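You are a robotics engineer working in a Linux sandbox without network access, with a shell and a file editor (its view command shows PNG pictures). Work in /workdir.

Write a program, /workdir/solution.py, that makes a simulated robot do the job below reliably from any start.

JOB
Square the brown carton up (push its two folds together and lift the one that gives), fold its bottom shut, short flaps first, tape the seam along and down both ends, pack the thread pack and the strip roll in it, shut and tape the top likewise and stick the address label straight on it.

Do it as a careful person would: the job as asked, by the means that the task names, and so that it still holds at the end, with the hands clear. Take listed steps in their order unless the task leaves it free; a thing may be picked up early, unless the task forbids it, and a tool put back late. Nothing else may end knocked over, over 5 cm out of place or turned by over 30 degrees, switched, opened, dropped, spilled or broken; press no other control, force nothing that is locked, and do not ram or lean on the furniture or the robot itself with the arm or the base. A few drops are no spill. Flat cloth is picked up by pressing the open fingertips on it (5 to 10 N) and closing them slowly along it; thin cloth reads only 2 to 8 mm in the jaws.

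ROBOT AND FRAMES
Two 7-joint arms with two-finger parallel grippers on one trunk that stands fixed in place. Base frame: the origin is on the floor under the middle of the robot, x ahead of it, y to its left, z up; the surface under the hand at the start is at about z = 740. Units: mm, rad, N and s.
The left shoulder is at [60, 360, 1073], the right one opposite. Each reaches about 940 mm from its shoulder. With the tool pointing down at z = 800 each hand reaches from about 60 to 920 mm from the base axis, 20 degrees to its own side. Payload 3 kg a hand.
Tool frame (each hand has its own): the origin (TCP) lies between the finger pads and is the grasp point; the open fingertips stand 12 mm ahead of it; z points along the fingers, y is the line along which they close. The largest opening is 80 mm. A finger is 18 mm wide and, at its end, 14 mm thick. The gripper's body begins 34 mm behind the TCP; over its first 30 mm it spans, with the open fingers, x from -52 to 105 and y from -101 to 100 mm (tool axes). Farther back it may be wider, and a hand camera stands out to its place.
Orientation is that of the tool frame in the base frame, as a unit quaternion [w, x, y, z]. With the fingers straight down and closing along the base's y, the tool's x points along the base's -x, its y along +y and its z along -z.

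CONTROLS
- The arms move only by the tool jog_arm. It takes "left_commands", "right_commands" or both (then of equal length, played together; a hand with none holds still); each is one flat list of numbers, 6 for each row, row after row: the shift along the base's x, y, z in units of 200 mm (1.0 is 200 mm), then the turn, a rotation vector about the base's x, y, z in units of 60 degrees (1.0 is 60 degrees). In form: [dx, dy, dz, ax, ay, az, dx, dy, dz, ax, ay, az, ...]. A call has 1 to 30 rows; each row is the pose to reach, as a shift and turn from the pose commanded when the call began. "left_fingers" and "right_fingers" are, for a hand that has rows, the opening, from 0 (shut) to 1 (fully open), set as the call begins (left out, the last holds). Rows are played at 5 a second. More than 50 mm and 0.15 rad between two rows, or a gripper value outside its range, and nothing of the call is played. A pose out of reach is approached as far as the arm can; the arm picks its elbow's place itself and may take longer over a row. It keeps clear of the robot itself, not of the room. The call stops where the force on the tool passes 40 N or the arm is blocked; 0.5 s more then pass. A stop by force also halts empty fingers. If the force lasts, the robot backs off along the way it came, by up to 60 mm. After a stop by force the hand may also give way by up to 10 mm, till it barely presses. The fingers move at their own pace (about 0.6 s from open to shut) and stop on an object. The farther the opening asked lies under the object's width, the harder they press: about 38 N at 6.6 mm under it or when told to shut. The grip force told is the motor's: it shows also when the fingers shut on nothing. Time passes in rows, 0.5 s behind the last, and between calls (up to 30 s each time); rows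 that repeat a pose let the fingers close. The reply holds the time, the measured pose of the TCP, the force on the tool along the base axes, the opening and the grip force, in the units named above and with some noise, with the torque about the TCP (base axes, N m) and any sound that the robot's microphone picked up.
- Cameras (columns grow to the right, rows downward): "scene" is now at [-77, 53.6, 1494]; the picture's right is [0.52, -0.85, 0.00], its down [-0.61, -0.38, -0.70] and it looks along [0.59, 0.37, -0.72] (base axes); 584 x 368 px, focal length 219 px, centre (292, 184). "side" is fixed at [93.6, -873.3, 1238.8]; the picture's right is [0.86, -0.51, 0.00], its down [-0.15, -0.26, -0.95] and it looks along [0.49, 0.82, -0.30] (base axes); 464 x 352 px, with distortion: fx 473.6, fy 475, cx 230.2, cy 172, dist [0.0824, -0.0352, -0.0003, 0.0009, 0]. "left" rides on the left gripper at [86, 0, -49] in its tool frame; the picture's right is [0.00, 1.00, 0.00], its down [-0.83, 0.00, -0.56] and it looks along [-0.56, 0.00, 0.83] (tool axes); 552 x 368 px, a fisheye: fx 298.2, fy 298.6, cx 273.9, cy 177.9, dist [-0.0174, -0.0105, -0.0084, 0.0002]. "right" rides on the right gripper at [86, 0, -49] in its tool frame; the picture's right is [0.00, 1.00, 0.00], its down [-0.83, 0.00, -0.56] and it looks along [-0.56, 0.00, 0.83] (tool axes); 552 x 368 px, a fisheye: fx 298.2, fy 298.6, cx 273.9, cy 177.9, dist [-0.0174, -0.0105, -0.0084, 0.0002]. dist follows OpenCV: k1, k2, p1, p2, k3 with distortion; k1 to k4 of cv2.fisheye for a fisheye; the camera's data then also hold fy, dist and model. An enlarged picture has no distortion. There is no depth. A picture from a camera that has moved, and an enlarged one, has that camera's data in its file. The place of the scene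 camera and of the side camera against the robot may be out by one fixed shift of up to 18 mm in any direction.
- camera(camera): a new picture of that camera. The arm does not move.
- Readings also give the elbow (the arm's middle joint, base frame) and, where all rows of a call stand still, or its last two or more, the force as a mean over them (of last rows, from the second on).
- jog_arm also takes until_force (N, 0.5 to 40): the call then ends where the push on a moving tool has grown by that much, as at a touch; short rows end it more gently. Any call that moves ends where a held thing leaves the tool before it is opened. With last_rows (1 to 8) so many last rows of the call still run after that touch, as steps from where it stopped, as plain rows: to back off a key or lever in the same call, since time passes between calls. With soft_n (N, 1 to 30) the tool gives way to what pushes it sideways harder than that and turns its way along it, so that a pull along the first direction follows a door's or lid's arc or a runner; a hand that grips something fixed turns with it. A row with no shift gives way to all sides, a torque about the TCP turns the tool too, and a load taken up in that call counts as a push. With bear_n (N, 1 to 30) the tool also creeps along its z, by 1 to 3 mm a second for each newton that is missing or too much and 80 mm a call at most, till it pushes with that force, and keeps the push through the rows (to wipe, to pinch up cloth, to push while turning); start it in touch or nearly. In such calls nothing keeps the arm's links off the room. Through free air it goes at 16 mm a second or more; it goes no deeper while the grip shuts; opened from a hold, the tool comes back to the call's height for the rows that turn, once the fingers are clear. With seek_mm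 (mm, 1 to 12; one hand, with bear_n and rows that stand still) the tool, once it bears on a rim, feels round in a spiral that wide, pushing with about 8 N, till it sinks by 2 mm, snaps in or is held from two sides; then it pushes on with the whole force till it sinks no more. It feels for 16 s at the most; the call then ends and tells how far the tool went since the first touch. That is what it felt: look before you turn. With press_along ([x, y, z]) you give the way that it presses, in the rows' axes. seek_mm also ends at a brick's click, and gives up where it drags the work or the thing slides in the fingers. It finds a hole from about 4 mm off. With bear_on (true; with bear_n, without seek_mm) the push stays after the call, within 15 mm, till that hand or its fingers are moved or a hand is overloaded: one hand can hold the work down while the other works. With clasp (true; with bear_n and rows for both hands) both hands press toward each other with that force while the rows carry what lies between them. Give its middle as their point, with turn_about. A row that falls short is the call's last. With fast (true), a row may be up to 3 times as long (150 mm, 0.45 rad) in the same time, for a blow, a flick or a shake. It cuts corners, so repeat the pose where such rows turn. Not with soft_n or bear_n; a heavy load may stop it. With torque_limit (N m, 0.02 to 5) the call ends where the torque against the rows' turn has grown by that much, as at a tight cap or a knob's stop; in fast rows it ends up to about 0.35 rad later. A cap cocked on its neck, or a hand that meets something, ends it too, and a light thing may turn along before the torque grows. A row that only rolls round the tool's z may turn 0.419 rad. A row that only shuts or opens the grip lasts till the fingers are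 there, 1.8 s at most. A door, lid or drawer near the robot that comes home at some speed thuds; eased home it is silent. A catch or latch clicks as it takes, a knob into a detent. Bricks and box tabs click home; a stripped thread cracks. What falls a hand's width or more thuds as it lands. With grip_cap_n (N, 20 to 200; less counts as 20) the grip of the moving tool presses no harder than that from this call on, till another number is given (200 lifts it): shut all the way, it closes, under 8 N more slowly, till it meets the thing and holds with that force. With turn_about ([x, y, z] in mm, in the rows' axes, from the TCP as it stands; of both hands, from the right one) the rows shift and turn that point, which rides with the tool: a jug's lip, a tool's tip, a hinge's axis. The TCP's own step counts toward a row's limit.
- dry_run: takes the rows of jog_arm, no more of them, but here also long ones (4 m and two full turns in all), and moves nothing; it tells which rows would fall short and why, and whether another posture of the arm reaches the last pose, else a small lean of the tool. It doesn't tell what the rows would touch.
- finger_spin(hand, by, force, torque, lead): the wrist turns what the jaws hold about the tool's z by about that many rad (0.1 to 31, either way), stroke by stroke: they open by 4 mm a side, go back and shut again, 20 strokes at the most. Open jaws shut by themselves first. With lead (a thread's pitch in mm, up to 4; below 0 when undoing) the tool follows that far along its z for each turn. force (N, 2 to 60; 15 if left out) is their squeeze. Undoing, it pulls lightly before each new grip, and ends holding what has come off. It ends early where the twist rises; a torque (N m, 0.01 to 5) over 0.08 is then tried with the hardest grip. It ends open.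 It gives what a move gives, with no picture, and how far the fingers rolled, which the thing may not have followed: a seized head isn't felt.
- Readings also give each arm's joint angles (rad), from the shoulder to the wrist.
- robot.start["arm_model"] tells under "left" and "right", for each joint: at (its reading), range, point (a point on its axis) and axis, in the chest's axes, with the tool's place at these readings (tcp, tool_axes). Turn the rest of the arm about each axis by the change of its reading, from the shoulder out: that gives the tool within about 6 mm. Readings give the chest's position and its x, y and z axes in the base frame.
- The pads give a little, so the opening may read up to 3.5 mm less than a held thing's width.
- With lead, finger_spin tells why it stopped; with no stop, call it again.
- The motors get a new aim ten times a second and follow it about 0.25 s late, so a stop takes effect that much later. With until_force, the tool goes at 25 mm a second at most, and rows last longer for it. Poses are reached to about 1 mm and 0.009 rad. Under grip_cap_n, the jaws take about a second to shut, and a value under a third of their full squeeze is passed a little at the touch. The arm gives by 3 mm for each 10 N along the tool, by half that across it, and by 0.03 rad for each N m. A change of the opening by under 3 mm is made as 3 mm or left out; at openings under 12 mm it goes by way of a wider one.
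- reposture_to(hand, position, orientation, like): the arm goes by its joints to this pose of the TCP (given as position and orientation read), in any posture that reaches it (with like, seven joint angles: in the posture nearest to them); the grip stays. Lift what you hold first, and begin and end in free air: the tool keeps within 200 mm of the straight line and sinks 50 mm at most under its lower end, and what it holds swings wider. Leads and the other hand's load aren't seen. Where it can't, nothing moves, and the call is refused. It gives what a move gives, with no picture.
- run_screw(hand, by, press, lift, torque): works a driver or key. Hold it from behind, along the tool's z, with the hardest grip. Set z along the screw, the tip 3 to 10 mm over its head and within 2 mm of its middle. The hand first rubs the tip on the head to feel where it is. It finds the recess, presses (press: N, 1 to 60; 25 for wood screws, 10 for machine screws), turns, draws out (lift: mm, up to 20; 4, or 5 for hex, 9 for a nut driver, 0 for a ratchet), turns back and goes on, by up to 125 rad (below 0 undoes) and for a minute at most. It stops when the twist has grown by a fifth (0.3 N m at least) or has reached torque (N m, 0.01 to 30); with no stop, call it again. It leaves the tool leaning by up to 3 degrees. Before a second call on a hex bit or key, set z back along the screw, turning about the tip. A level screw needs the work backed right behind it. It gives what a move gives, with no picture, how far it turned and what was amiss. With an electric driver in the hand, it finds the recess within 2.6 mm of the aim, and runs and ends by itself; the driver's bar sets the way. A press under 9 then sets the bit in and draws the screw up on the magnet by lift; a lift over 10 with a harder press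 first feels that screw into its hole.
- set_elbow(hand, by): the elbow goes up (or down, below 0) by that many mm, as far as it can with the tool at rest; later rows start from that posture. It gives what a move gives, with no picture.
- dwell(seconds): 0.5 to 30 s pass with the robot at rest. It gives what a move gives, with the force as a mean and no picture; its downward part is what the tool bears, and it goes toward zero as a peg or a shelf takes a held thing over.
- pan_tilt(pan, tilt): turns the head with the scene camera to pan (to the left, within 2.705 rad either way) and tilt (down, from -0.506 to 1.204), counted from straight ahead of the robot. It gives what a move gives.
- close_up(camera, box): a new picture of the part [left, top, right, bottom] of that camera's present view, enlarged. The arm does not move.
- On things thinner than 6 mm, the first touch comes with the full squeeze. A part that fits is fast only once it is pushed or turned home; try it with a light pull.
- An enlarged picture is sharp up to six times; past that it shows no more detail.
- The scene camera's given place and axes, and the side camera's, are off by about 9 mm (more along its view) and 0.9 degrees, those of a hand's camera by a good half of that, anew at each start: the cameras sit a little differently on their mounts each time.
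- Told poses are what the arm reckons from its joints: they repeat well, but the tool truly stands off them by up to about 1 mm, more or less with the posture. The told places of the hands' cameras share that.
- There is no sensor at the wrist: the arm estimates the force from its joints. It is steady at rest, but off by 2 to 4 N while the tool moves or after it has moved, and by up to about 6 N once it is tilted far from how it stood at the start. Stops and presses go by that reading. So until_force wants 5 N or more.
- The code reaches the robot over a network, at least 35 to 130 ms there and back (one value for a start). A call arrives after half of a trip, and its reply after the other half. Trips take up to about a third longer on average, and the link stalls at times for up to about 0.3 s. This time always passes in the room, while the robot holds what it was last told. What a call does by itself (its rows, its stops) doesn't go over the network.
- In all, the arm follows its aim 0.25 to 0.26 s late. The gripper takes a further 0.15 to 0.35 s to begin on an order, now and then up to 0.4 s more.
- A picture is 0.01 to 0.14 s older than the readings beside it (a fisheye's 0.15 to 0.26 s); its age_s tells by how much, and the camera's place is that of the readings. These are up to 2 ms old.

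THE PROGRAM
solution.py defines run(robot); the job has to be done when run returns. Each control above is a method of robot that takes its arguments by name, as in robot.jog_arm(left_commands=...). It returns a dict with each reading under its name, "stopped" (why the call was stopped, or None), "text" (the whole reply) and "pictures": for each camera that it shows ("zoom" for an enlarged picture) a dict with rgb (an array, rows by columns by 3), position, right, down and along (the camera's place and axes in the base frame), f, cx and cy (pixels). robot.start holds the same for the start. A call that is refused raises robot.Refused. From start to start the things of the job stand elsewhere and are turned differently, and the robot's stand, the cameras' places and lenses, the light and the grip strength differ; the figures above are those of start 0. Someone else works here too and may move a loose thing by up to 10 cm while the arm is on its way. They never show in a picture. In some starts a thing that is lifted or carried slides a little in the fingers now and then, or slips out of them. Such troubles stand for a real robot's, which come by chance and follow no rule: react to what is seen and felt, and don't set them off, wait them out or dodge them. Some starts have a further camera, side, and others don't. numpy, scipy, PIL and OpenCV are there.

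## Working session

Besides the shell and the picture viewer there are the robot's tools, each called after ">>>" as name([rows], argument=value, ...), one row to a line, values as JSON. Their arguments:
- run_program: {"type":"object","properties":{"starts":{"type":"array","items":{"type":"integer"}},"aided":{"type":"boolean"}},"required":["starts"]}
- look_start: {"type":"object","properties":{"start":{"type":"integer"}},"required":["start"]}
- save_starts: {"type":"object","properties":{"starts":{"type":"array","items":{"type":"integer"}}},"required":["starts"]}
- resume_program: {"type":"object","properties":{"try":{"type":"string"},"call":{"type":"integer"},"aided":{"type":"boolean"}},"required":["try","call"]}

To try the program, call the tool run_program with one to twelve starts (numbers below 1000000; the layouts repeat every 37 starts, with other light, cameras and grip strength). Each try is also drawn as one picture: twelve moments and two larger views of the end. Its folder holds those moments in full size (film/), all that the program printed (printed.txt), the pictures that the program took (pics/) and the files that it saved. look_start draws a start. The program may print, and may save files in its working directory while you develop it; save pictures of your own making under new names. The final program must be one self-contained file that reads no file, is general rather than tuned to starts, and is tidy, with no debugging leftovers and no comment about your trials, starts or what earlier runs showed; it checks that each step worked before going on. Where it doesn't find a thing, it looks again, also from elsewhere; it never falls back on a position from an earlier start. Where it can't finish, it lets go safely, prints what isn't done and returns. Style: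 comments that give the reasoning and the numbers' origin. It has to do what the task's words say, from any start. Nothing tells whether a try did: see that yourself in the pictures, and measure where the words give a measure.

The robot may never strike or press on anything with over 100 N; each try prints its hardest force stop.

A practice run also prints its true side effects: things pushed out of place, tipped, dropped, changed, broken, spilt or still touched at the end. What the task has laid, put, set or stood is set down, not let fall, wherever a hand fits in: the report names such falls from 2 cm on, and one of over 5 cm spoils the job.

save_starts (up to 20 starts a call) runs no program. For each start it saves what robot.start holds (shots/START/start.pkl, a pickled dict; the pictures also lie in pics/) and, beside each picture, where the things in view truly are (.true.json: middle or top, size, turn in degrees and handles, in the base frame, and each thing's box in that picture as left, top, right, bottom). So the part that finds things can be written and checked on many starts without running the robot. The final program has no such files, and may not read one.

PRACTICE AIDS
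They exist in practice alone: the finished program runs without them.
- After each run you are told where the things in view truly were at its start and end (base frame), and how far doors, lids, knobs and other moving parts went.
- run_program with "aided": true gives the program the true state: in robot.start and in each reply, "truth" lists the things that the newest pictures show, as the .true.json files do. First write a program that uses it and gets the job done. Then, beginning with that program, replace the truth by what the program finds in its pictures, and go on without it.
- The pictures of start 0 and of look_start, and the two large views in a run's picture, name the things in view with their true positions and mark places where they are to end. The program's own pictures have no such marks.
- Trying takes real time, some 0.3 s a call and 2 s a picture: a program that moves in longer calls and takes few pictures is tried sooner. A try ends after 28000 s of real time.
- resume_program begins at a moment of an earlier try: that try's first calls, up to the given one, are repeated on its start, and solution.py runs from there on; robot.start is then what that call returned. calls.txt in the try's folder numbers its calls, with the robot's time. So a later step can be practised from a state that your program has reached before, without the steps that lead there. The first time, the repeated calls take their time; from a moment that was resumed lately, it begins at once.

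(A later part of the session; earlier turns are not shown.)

```bash
cd /workdir; sed -n 420,952p src/f_job.py
```

```text
    def push_open(self):
        """Pushes the folds together and lifts the right one till the walls stand upright. Let go, they sink
        back more than half way."""
        arms, flat = self.arms, self.where[FLAT]
        self.carton = vec(*placed(70 * Y, flat)[:2], flat[2])

        def between(angle, press, lift=0, lean=None):
            lean = np.interp(angle, (15, 45), (10, 25)) if lean is None else lean
            return {LEFT: pusher(angle, press, lift + np.interp(angle, (8, 16), (0, 3)), lean), RIGHT: lifter(angle, press, lift)}

        arms.swing(LEFT, between(2, -20, 150)[LEFT], PUSHING, at=self.carton)
        arms.hover(RIGHT, placed(vec(0, -200, 1000), flat), 90)
        arms.move(between(2, -20, 50), at=self.carton, fingers=50)
        arms.move(between(2, -20, 8), at=self.carton, step=15)
        # The arms give by 10.5 each at the 25 N that it takes; the higher the fold, the less is needed.
        arms.move(between(2, -20), between(2, 10.5), at=self.carton, step=4, hold=2)
        dbg(self, "squeeze", arms.force(LEFT), arms.force(RIGHT))
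        arms.move(*(between(a, np.interp(a, (8, 14, 22, 45, 90), (10.5, 7, 4, 3, 2)))
                    for a in (3.5, 5, 6.5, 8, 10, 12, 14, 16, 19, *range(22, 91, 4))), at=self.carton, hold=1)
        dbg(self, "up", arms.force(LEFT), arms.force(RIGHT))
        arms.move(*(between(a, np.interp(a, (30, 50), (-4, 0)), lean=25) for a in range(85, 29, -5)), at=self.carton)
        arms.move({hand: (arms.aim[hand][0] + vec(0, 25 * side, 5), None) for hand, side in SIDES}, step=8)

    def square_up(self):
        """Opens the carton, then bends it past square so that it stays."""
        arms = self.arms
        self.push_open()
        angle = self.measure_walls(35)
        start = self.carton

        def slid(poses, a):
            """The carton slides over to the work place before the right hand begins to bear on it."""
            by = np.interp(a, (angle, 72), (0, self.bench[1] - start[1])) * Y
            return {hand: (position + by, turn) for hand, (position, turn) in poses.items()}

        def press(a):
            return np.interp(a, (22, 45, 90, 100), (3, 2, 1.5, 0))

        def astride(a):
            return bender(a, press(a), np.interp(a, (angle, angle + 7, 75, 90, 105, 125), (0, 2, 1, -6, -5, -1)))

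        arms.swing(LEFT, pusher(angle, -25, 150, 25), PUSHING, at=start)
        arms.hover(RIGHT, placed(bender(angle, -32, 160)[0], start), start[2])
        arms.move({LEFT: pusher(angle, -25, 40, 25), RIGHT: bender(angle, -32, 55)}, at=start, fingers=50)
        arms.move({LEFT: pusher(angle, -10, 1.5, 25), RIGHT: bender(angle, -32, 0)}, at=start, step=10)
        arms.move({LEFT: pusher(angle, 2.5, 1.5, 25), RIGHT: bender(angle, 2.5, 0)}, at=start, step=6)
        dbg(self, "astride", arms.force(LEFT), arms.force(RIGHT))
        arms.move(*(slid({LEFT: pusher(a, press(a), 1.5, 25), RIGHT: astride(a)}, a) for a in (*np.arange(angle + 5, 87, 5), 89, 93)),
                  at=start, step=14, hold=1)
        dbg(self, "square", arms.force(LEFT), arms.force(RIGHT))
        arms.shift([LEFT], 12 * Y, step=3)
        arms.shift([LEFT], vec(0, 18, 5))
        arms.shift([LEFT], vec(0, 30, 200))
        self.carton = vec(*placed((self.bench[1] - start[1]) * Y, start)[:2], start[2])
        furthest = 130      # held there for 30 s, the creases come back to square
        for _ in range(3):
            arms.go(RIGHT, *(astride(a) for a in np.linspace(95, furthest, 9)), at=self.carton, step=13, hold=1)
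            arms.call("dwell", seconds=30)
            dbg(self, "bent", arms.force(RIGHT))
            arms.go(RIGHT, *(bender(a, press(a), np.interp(a, (95, 125), (2, -1))) for a in np.linspace(furthest - 4, 95, 8)),
                    at=self.carton, step=13, hold=1)
            arms.shift([RIGHT], vec(0, -30, 50), step=15)
            left = self.measure_walls(90)
            if left > 87.5:
                return
            # Not yet square: the right hand alone presses on the top wall and draws it over again.
            furthest = min(furthest + 90 - left, 138)
            self.rest([LEFT])
            position, turn = bender(90, -5, 0)
            position = position + vec(0, 140 * -cos(left), 140 * (sin(left) - 1))
            arms.go(RIGHT, (position + 100 * Z, turn), (position + 20 * Z, turn), at=self.carton, fingers=50)
            arms.go(RIGHT, (position - 5 * Z, turn), at=self.carton, step=4, hold=1)
        raise Trouble("the carton doesn't stay square")

    # ------------------------------------------------------------ turning the carton

    def tip(self, half, heights, contact, pitch, opening, like=None):
        """Clasps the carton between the fingertips of both hands, lifts it, tips it away by 90 degrees
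        and sets it down at the work place. `heights` are its middle's before, on the way and after;
        `contact` is the fingers' place (x, z) from that middle, and `pitch` their turn at the start."""
        arms, start, end = self.arms, self.carton, self.bench

        def clasp(share, height, squeeze):
            place = start + (end - start) * share
            tipped = rot(Z, place[2]) @ rot(Y, 90 * share)
            turn = rot(Y, pitch) @ rot(X, -80) @ down(90)
            poses = pair((vec(contact[0], half - squeeze, contact[1]) - turn @ vec(9, 0, 12), turn))
            return {hand: (vec(*place[:2], height) + tipped @ p, tipped @ r) for hand, (p, r) in poses.items()}

        before, lifted, after = heights
        if like:
            for hand, pose in clasp(0, before + 200, -60).items():
                arms.swing(hand, pose, like)
        arms.move(clasp(0, before + 110, -35), fingers=opening)
        arms.move(clasp(0, before, -20), step=25)
        arms.move(clasp(0, before, 8), step=4, hold=2)
        dbg(self, "clasp", arms.force(LEFT), arms.force(RIGHT))
        if arms.force(LEFT)[1] - arms.force(RIGHT)[1] < 12:
            raise Trouble("the carton isn't between the hands")
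        arms.move(clasp(0, before + 10, 8), *(clasp(k, lifted, 8) for k in np.linspace(0, 1, 7)), clasp(1, after + 10, 8),
                  step=12, turn=5)
        arms.move(clasp(1, after, 8), step=4, hold=1)
        arms.move(clasp(1, after, -8), step=4)
        arms.move(clasp(1, after, -35), clasp(1, after + 110, -45), step=30)
        self.carton = end.copy()

    def stand_up(self):
        self.tip(HALF_LONG, (TABLE + HALF_WIDE, 893, ON_FLAPS + 2), (0, 25), -45, 70, CLASPING)
        self.carton[2] = 90     # the seam now runs across
        if np.abs(self.measure_flaps(ON_FLAPS, 0, 0)).max() > 20:
            raise Trouble("the carton doesn't stand on its flaps")

    def turn_over(self):
        self.tip(HALF_WIDE, (ON_FLAPS, 905, TABLE + HALF_LONG), (0, 0), -90, 50, TIPPING)
        self.tip(HALF_WIDE, (TABLE + HALF_LONG, 905, ON_BOTTOM), (-26, 15), -90, 50)
        if np.abs(self.measure_flaps(ON_BOTTOM, 0, 0)).max() > 25:
            raise Trouble("the carton doesn't stand upright")

    # ------------------------------------------------------------ folding

    def fold_bottom_ends(self):
        """The inner finger of each open hand pushes a short flap in and down past shut, so that it stays."""
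        arms = self.arms

        def astride(out, up):
            return pair((vec(0, out + 40, ON_FLAPS + 60.5 + up), down()))

        for _ in range(2):
            across = self.carton - (0, 0, 90)
            arms.move(astride(140, 200), astride(130, 40), at=across, fingers=80, step=30)
            arms.move(*(astride(*p) for p in ((95, 38), (82, 33), (82, -26))), at=across, step=5)
            arms.move(*(astride(*p) for p in ((84, -30), (86, -33), (89, -35), (92, -36), (95, -36))), at=across, step=2, hold=10)
            arms.move(astride(82, -15), astride(82, 30), at=across, step=10)
            arms.move(astride(82, 100), at=across)
            if self.measure_flaps(ON_FLAPS, 90, 0)[:2].min() > 65:
                return
        raise Trouble("the short flaps spring back")

    def fold_bottom_sides(self):
        """Turns the carton by one long flap till the seam points ahead, then folds both long flaps."""
        arms, start = self.arms, self.carton - (0, 0, 90)
        self.rest([LEFT])
        pinch = (vec(71.75, 0, ON_FLAPS + 99.5), down(90))
        arms.go(RIGHT, (pinch[0] + 75 * Z, pinch[1]), at=start, fingers=30)
        arms.go(RIGHT, pinch, at=start, step=15)
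        if not 1.5 < arms.grip(RIGHT, 0) < 6:
            raise Trouble("the long flap isn't between the fingers")
        end = self.bench - (0, 0, 90)
        arms.go(RIGHT, *(arms.absolute(pinch, start + (end - start) * k, None) for k in np.arange(1, 10) / 9), hold=1)
        arms.grip(RIGHT, 30)
        arms.shift([RIGHT], 60 * Z, step=20)
        self.carton = self.bench.copy()
        self.measure_flaps(ON_FLAPS, 90, 0, hidden=True)
        for hand, pose in at_long_flaps(ON_FLAPS, 128, 160, 70).items():
            arms.swing(hand, pose, FOLDING, at=self.carton)
        arms.move(at_long_flaps(ON_FLAPS, 38, 60, 70), at=self.carton, fingers=40)
        arms.move(*(at_long_flaps(ON_FLAPS, *folding(a, np.interp(a, (30, 80), (58, 42))), 70)
                    for a in (0, 20, 40, 55, 70, 80, 88)),
                  at_long_flaps(ON_FLAPS, -42, 8, 70), at=self.carton, step=4, hold=15)
        self.leave_flaps(ON_FLAPS)

    def leave_flaps(self, middle):
        """The long flaps spring back about half way; from there one hand can shut both."""
        self.arms.move(*(at_long_flaps(middle, *p, 70) for p in ((-27, 45), (28, 70), (110, 130))), at=self.carton, step=15)
        if self.measure_flaps(middle, 90, 45, hidden=True)[2:].min() < 28:
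            raise Trouble("the long flaps spring back")

    def spread(self):
        """Bends the top's long flaps outward, to make room for the body of the hand that packs."""
        arms = self.arms
        over = spreading(0) + (-4, 0)
        for hand, pose in at_long_flaps(ON_BOTTOM, 100, 200, 45).items():
            arms.swing(hand, pose, FOLDING, at=self.carton)
        arms.move(at_long_flaps(ON_BOTTOM, *(over + (0, 60)), 45), at_long_flaps(ON_BOTTOM, *(over + (0, 25)), 45),
                  at=self.carton, fingers=40)
        arms.move(*(at_long_flaps(ON_BOTTOM, *p, 45) for p in (over, *map(spreading, (0, 10, 20, 30, 45, 60, 75, 90, 100)))),
                  at=self.carton, step=5, hold=10)
        arms.move(*(at_long_flaps(ON_BOTTOM, *p, 45) for p in (*map(spreading, (90, 75, 60, 45)), (120, 120))),
                  at=self.carton, step=12)
        if self.measure_flaps(ON_BOTTOM, 0, -50)[2:].max() > -35:
            raise Trouble("the long flaps don't stay spread")

    def pack(self, thing):
        """The pack goes in at the far end and the roll at the other, each with the hand's camera towards
        the middle, where there is room for it. The hand's body stops at the rim, the goods 10 over the floor."""
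        arms, low = self.arms, 805
        if thing is PACK:
            (x, y), yaw, inward = (25, 10), 0, 0
        else:
            x, y, _ = max(block((-44, 44), (-10, 10), (797,)), key=lambda p: np.linalg.norm(self.packed - p, axis=1).min())
            yaw, inward = -180 * (x < 0), -12 * np.sign(x)
        self.rest()
        for _ in range(4):
            _, position, _ = self.take(thing)
            over = placed(vec(x + inward, y, low + 190), self.carton)
            if (self.carry(LEFT, (vec(*position[:2], over[2]), None), step=25)
                    and self.carry_over(LEFT, over, yaw + self.carton[2])
                    and self.carry(LEFT, (vec(x + inward, y, low + 48), None), at=self.carton, step=15)
                    and self.carry(LEFT, (vec(x, y, low + 44), None), (vec(x, y, low), None), at=self.carton, step=4, hold=1)):
                dbg(self, "in", arms.force(LEFT))
                del self.held[LEFT]
                arms.grip(LEFT, self.lie[thing].width + 10)
                arms.go(LEFT, (vec(x, y, low + 44), None), (vec(x + inward, y, low + 50), None), at=self.carton, step=15)
            self.packed = self.look_inside(thing)
            if self.packed is not None:
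                del self.where[thing]
                self.measure_flaps(ON_BOTTOM, 0, -55)
                return
            self.measure_flaps(ON_BOTTOM, 0, -55)
            self.rest()
        raise Trouble(f"the {thing.name} keeps slipping out")

    def look_inside(self, thing):
        """The places, in the carton's axes, that show the thing's colour in there; None if it isn't in."""
        self.arms.rise([LEFT], 995)
        self.arms.hover(LEFT, placed(vec(60, 0, 1000), self.carton), self.carton[2])
        self.arms.go(LEFT, (vec(53, 0, 990), rot(Y, 28) @ down()), at=self.carton, fingers=80)    # the camera looks down
        view, cells = self.view(LEFT), block(range(-96, 97, 4), range(-68, 69, 4), (797,))
        seen = cells[sample(view.likeness(thing.colour), view.pixels(placed(cells, self.carton))[None])[0] > 0]
        dbg(self, "inside", 16 * len(seen), seen.sum(0) / max(len(seen), 1))
        return seen if len(seen) > 60 else None     # 1000 mm2, less than half the roll's end

    def fold_top(self):
        """The goods keep the short flaps from being bent past shut, so one hand holds them down while the
        other brings the first long flap over them."""
        arms, rim = self.arms, ON_BOTTOM + LONG_HINGE

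        def astride(out, up):
            return {LEFT: (vec(out + 40, 0, rim + 10.5 + up), down(-90)), RIGHT: (vec(-out - 40, 0, rim + 10.5 + up), down(90))}

        def fold(hand):
            arms.swing(hand, at_long_flaps(ON_BOTTOM, 130, 150, 70)[hand], FOLDING, at=self.carton)
            arms.go(hand, *(at_long_flaps(ON_BOTTOM, *p, 70)[hand] for p in ((110, 60), (100, -8), folding(-80) - (0, 8))),
                    at=self.carton, fingers=50, step=15)
            arms.go(hand, *(at_long_flaps(ON_BOTTOM, *folding(a), 70)[hand]
                            for a in (-80, -70, -55, -40, -20, 0, 20, 40, 55, 70, 80)), at=self.carton, step=6, hold=1)

        shut = at_long_flaps(ON_BOTTOM, *(folding(90, 42) - (0, 6)), 70)
        arms.move({LEFT: (vec(170, 114, rim + 200), None), RIGHT: (vec(-170, -114, rim + 200), None)},
                  astride(130, 130), astride(130, 40), at=self.carton, fingers=80)
        arms.move(*(astride(*p) for p in ((95, 38), (82, 33), (82, -13))), at=self.carton, step=5, hold=10)
        arms.move(astride(82, 30), astride(100, 90), at=self.carton, step=12)
        arms.go(RIGHT, (vec(-100, -250, rim + 190), None), at=self.carton)
        arms.go(LEFT, (vec(0, 40, rim + 110), None), (vec(0, 40, rim + 50), None), at=self.carton)
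        arms.go(LEFT, (vec(0, 40, rim + 8), None), at=self.carton, step=5, hold=1)
        fold(RIGHT)
        arms.go(LEFT, (vec(0, 40, rim + 60), None), (vec(0, 220, rim + 200), None), at=self.carton, step=20)
        arms.go(RIGHT, shut[RIGHT], at=self.carton, step=3, hold=1)
        fold(LEFT)
        arms.move(shut, at=self.carton, step=3, hold=25)
< truncated lines 252-258 >
...rton[2])
        self.arms.go(LEFT, (vec(x, 0, top + 65), None), at=self.carton, fingers=70)
        self.arms.go(LEFT, (vec(x, 0, top + 5), None), at=self.carton, step=5, hold=1)
        dbg(self, "hold", self.arms.force(LEFT))

    def stand_off(self, top):
        self.arms.shift([LEFT], 27 * Z, step=6)
        self.arms.rise([LEFT], top + 100)
        self.arms.hover(LEFT, placed(vec(40, 230, top + 130), self.carton))

    def fetch_gun(self):
        """Takes the gun and turns it upright beside the carton. If it slides in the fingers, its roller is
        no longer where it should be, so it is put down and taken anew."""
        arms = self.arms
        for _ in range(5):
            place, _, _ = self.take(GUN)
            seat = self.seat()
            if not (self.carry(RIGHT, *gun_route(place, (*GUN_SPOT, -90)), *GUN_RISING)
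                    and self.keeps(RIGHT, lambda: arms.swing(RIGHT, GUN_READY, TAPING, at=self.bench))):
                continue
            if np.abs(self.seat() / seat - 1).max() < 0.1:
                return
            self.return_gun()
        raise Trouble("the tape gun keeps slipping")

    def right_gun(self):
        """A gun that has slipped out may stand on an edge or lie plate up: gets it back onto its plate."""
        arms = self.arms
        self.where[FALLEN_GUN] = self.where[GUN]
        for _ in range(6):
            place = self.where[GUN] = self.find(FALLEN_GUN)
            lie = self.lie[FALLEN_GUN]
            if lie is ON_PLATE:
                return
            grip = vec(-85 if lie is FLIPPED else -45, 0, lie.grip)
            arms.hover(RIGHT, placed(grip + 220 * Z, place), place[2])
            arms.go(RIGHT, (grip + 40 * Z, None), at=place, fingers=50)
            if not arms.go(RIGHT, (grip, None), at=place, step=8, until_force=10):
                (self.flip_gun if lie is FLIPPED else self.topple_gun)(place)
        raise Trouble("the tape gun doesn't get back onto its plate")

    def topple_gun(self, place):
        """Twists it 15 degrees past its tipping point, so high that the hand's body clears the table."""
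        arms, side = self.arms, 1 if self.lie[FALLEN_GUN] is ON_ROLLER else -1
        turn = rot(Y, 6) @ rot(X, -40 * side) @ down()
        arms.grip(RIGHT, 0, grip_cap_n=200)
        self.held[RIGHT] = FALLEN_GUN
        if self.carry(RIGHT, (vec(-45, 20 * side, 790), turn), at=place, turn=4):
            del self.held[RIGHT]
            arms.grip(RIGHT, 70)
            arms.go(RIGHT, (vec(-45, 20 * side, 790) - 80 * turn[:, 2], None), at=place, step=10)

    def flip_gun(self, place):
        """Lifted by its tail in a light grip, the gun swivels till it hangs 20 off the vertical. Then its
        head is set down the other way round, and the tail is lowered."""
        arms, (x, y), length = self.arms, GUN_SPOT, 275       # from that grip to the gun's far end
        arms.grip(RIGHT, 0, grip_cap_n=20)
        self.held[RIGHT] = FALLEN_GUN
        up = [(placed(vec(190 - length * cos(a), 0, 765 + length * sin(a)), place), None) for a in range(10, 71, 10)]
        over = [(vec(x, y + 110 - length * cos(a), 772 + (length - 10) * sin(a)), rot(X, min(1.15 * a, 70)) @ down(-90))
                for a in range(70, -1, -10)]
        if self.carry(RIGHT, *up, (vec(x, y, 1040), down(-90)), *over, step=15, turn=4):
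            del self.held[RIGHT]
            arms.grip(RIGHT, 40)
            self.where[FALLEN_GUN] = vec(x, y - 65, 90)

    def seat(self):
        """The handle's widths at two places in the picture of the hand that holds it. It is 40 from the camera,
        so they change by a tenth when the roller moves by 4 to 10."""
        handle = self.view(RIGHT).likeness(red)[:, 130:420] > 0
        dbg(self, "seat", handle[20:60].sum() / 40, handle[180:220].sum() / 40)
        return vec(handle[20:60].sum(), handle[180:220].sum()) + 1

    def return_gun(self):
        self.where[GUN] = vec(*GUN_SPOT, -90)
        if not (self.carry(RIGHT, GUN_READY, at=self.bench) and self.carry(RIGHT, *GUN_RISING[::-1])):
            self.take(GUN)
        self.put_back(RIGHT)
        self.rest([RIGHT])

    def seal(self, middle):
        top = middle + LONG_HINGE + 1.75
        self.rest()
        self.fetch_gun()
        self.hold_shut(top, -67)
        self.tape(top)
        self.stand_off(top)
        self.rest([LEFT])
        self.arms.rise([RIGHT], 1100)
        self.arms.go(RIGHT, gun_pose(vec(0, -60, 990), 12), at=self.bench)
        self.return_gun()
        self.measure_shut(middle)
        if not self.taped(top):
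            raise Trouble("the tape doesn't hold the flaps")

    def taped(self, top):
        """Looks from two opposite corners: the seam and both ends must be redder than the card beside them."""
        self.arms.move(pair((vec(0, 150, top + 140), down(-90))), at=self.carton - (0, 0, 58))
        shares = []
        for hand, side in SIDES:
            view = self.view(hand)
            for line in (block(side * np.arange(0, 96, 5), (0,), (top,)),
                         block((side * HALF_LONG,), (0,), top - np.arange(8, 41, 3))):
                middle, *beside = (sample(view.red, view.pixels(placed(line + y * Y, self.carton))[None]) for y in (0, -45, 45))
                shares.append(np.mean(middle - np.mean(beside, axis=0) > 0.05))     # tape adds 0.18, or 0.1 seen aslant
                dbg(self, "tape", (100 * (middle - np.mean(beside, axis=0))).astype(int))
        self.arms.move(pair((vec(0, 150, top + 200), down(-90))), at=(*self.carton[:2], 0))
        return min(shares) > 0.7

    def tape(self, top):
        """Runs the gun's roller up the far end, along the seam towards the robot and down the near end.
        Each point is (x, height over the top, lean of the gun[, side that is pressed, force])."""
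        arms = self.arms
        shift, length = 4.0, ROLLER[0]       # learnt by touch: the ends' offset along x, the roller's reach
        far, on_top, near, end = X, Z, -X, HALF_LONG + 8.5      # the roller is soft: 8.5 from the wall
        seated = arms.opening(RIGHT)
        deep = 42       # with the tape's loose end, a good half of the wall, as on the leaflet

        def roll(*points, step=5):
            """Gives how far (x, z) the roller stays from the last point: 0 if it presses as asked."""
            arms.go(RIGHT, *(gun_pose(vec(x + shift, 0, top + up), lean, length, *push) for x, up, lean, *push in points),
                    at=self.carton, step=step, turn=3, hold=1)
            (x, up, _, *push), (position, turn) = points[-1], arms.pose(RIGHT)
            lever = -turn @ vec(length, ROLLER[1], 0)
            # A weak grip is levered open: the handle then turns in it by the extra opening over the fingers' 18.
            give = max(arms.opening(RIGHT) - seated - 0.2, 0) / 18 * np.sign(np.cross(lever, sum(push, np.zeros(3)))[1])
            roller = position + rot(Y, np.degrees(give)) @ lever - placed(vec(x + shift, 0, top + up), self.carton)
            dbg(self, "roll", points[-1][:3], roller, "shift %.1f L %.1f" % (shift, length), arms.force(RIGHT), arms.now["right_torque"][1], arms.opening(RIGHT), arms.heard.count("rip"))
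            if np.linalg.norm(arms.force(RIGHT)) > 18:
                raise Trouble("the tape gun is caught on the carton")
            return (rot(Z, -self.carton[2]) @ roller)[[0, 2]]

        def lean_on(point):
            nonlocal shift
            for _ in range(7):
                miss = roll(point, step=3)[0]
                shift += miss
                if abs(miss) < 1:
                    return
            raise Trouble("the roller doesn't find the carton's end")

        arms.go(RIGHT, gun_pose(vec(end + 25, 0, top + 60), -15), at=self.carton)
        arms.go(RIGHT, gun_pose(vec(end + 19, 0, top - deep), -15), gun_pose(vec(end + 11, 0, top - deep), -20),
                at=self.carton, step=10, turn=4)
        lean_on((end, -deep, -22, 6 * far))
        shift += 0.5 * roll((end, -22, -22, 6 * far))[0]
        roll((end, -3, -22, 6 * far))
        # Round the edge without a push, and down well past the flaps' ends, which would catch the roller.
        roll((end + 2, 10, -22), (end - 2, 19, -20), (92, 18, -15), step=3)
        if abs(roll((89, 12, -15, 7 * on_top), (75, 12, -15, 7 * on_top), step=3)[0]) > 6:
            raise Trouble("the roller is caught at the carton's edge")
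        arms.heard = ""
        self.stand_off(top)
        for x, lean, force in ((55, 5, 10), (10, 12, 10), (-40, 12, 10), (-70, 25, 9), (-90, 42, 6)):
            miss = roll((x, 12, lean, force * on_top), step=6)[1]
            if lean < 20:
                length += 0.6 * miss
                shift -= 0.6 * miss * sin(22)
        if "rip" not in arms.heard:
            raise Trouble("no tape comes off the roll")
        # Pressing on the near end would slide the carton away, so the left hand holds it again.
        self.hold_shut(top, 78)
        roll((-101, 12, 45, 6 * on_top), step=3)
        # Till it bears on the wall, the roller is up to 8 higher than asked, and it mustn't land on the edge.
        roll((-116, 12, 52), (-124, 4, 60), (-122, -13, 62), step=3)
        shift -= 2
        lean_on((-end, -13, 62, 6 * near))
        shift += 0.5 * roll((-end, -28, 56, 6 * near))[0]
        shift += 0.5 * roll((-end, -deep, 50, 5.5 * near))[0]
        arms.heard = ""
        for lean in (46, 42, 38, 34, 30):       # tilting brings the blade onto the tape
            roll((-end, -deep, lean, 3 * near))
            if "snap" in arms.heard:
                break
        else:
            raise Trouble("the tape doesn't tear off")
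        roll((-end - 25, -deep, lean))

    # ------------------------------------------------------------ the label

    def peel(self):
        """The left hand takes the label by its free end and draws it up off the feeder. Gives the hand's
        turn in the label's axes."""
        arms, end = self.arms, vec(-48, 0, 815)     # 9 in from that end
        for attempt in range(4):
            place = self.find(LABEL)
            turn = peeling(np.clip(22 - place[2], 20, 45))      # keeps the arm's posture, and its elbow off the wall
            arms.swing(LEFT, (end + (-70, 0, 170), turn), PEELING, at=place)
            arms.go(LEFT, (end + (-70, 0, 110), turn), at=place, fingers=36, step=20)
            if not self.still_at(LABEL, place, 5 + attempt):
                continue
            arms.go(LEFT, (end + (-50, 0, 3), turn), at=place, step=20)
            arms.go(LEFT, (end + 3 * Z, turn), (end + 22 * Z, turn), at=place, step=6, hold=1)
            arms.grip(LEFT, 0, grip_cap_n=200)
            arms.go(LEFT, *((end + (-back, 0, up), turn) for back, up in ((10, 40), (25, 70), (40, 110), (60, 200))),
                    at=place, step=10)
            if self.paper_share(placed(block(range(-20, 51, 10), range(-30, 31, 10), (815,)), place)) < 0.6:
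                return turn
        raise Trouble("the label doesn't come off its feeder")

    def paper_share(self, points):
        view = self.view(LEFT)
        likeness = sample(view.likeness(paper), view.pixels(points)[None])
        share = np.sum(likeness > 0) / max(np.count_nonzero(likeness), 1)
        dbg(self, "paper", share)
        return share

    def label(self):
        """The left hand lays the label down, far end first; the right hand presses that end on and then
        dabs all over it. It goes lengthwise beside the seam, as on the leaflet."""
        arms, middle = self.arms, vec(-18, 30, ON_BOTTOM + LONG_HINGE + 1.75)    # leaves the hand's body off the carton
        self.rest()
        turn = self.peel()

        def over(x, y, z, turn=None):
            return middle + (x, y, z), turn

        arms.go(LEFT, over(-18, 100, 150, turn), over(-18, 0, 110), at=self.carton, hold=2)
        # The label hangs from the fingers; they go back as they sink, so that it lies down flat.
        arms.go(LEFT, over(-19, 0, 85), over(-30, 0, 68), over(-39, 0, 48), over(-46, 0, 27), at=self.carton, step=5, hold=1)
        if self.paper_share(placed(middle + block(range(20, 51, 10), range(-30, 31, 10), (0,)), self.carton)) < 0.5:
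            raise Trouble("the label didn't come along")
        arms.go(RIGHT, over(97, -180, 130, down(90)), over(42, 0, 60, down(180)), over(42, 0, 25), at=self.carton, fingers=0)
        arms.go(RIGHT, over(42, 0, 8), at=self.carton, step=3, hold=2)      # 4 into the top, about 12 N
        arms.go(LEFT, over(-45, 0, 29), at=self.carton, fingers=14, hold=3)
        arms.go(LEFT, over(-58, 0, 32), over(-83, 0, 40), at=self.carton, step=3)
        arms.go(RIGHT, over(42, 0, 28), over(110, -110, 60), at=self.carton, step=20)        # lets the left hand rise
        arms.go(LEFT, over(-65, 0, 90), at=self.carton)
        arms.hover(LEFT, vec(400, 360, 1080))
        for x, y in ((17, 0), (-13, 0), (-43, 0), (-43, 22), (0, 22), (43, 22), (43, -22), (0, -22), (-43, -22)):
            arms.go(RIGHT, over(x, y, 28), over(x, y, 17), at=self.carton, step=15)
            arms.go(RIGHT, over(x, y, 8), at=self.carton, step=3, hold=2)
            arms.shift([RIGHT], 20 * Z, step=10)
        arms.go(RIGHT, over(57, -140, 150, down(90)), at=self.carton)
        self.rest([RIGHT])
        if not self.labelled(middle):
            raise Trouble("the label isn't straight on the carton")
        self.rest()

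    def labelled(self, middle):
        self.arms.hover(LEFT, placed(middle + (-50, 0, 170), self.carton))
        self.arms.grip(LEFT, 80)
        aim = vec(*placed(middle, self.carton)[:2], self.carton[2])
        place, share = fit([self.view(LEFT)], paper, rigid([LABEL.solids[0] + (middle[2] - LABEL.top) * Z]), aim, (10, 10, 5))
        dbg(self, "label", place - aim, share)
        return share > 0.5 and abs(place[2] - aim[2]) < 5

    # ------------------------------------------------------------ giving up

    def let_go(self):
        """Puts back what the hands hold and takes them clear, each as far as it can be done."""
        for hand, side in SIDES:
            try:
                if hand not in self.held:
                    self.arms.grip(hand, max(self.arms.opening(hand), 30))
                    self.arms.shift([hand], vec(0, 15 * side, 30), step=5)
                elif hand == RIGHT:
                    self.return_gun()
                else:
                    self.put_back(hand)
                self.rest([hand])
            except (Trouble, self.arms.robot.Refused) as trouble:
                print(f"The {hand} hand can't get clear: {trouble}")


def run(robot):
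    job = Job(robot)
    steps = job.steps()
    for number, (_, step) in enumerate(steps):
        try:
            step()
        except (Trouble, robot.Refused) as trouble:
            print(f"Stopped: {trouble}. Not done: {'; '.join(what for what, _ in steps[number:])}.")
            job.let_go()
            return
    print("The carton is packed, taped and labelled.")
```

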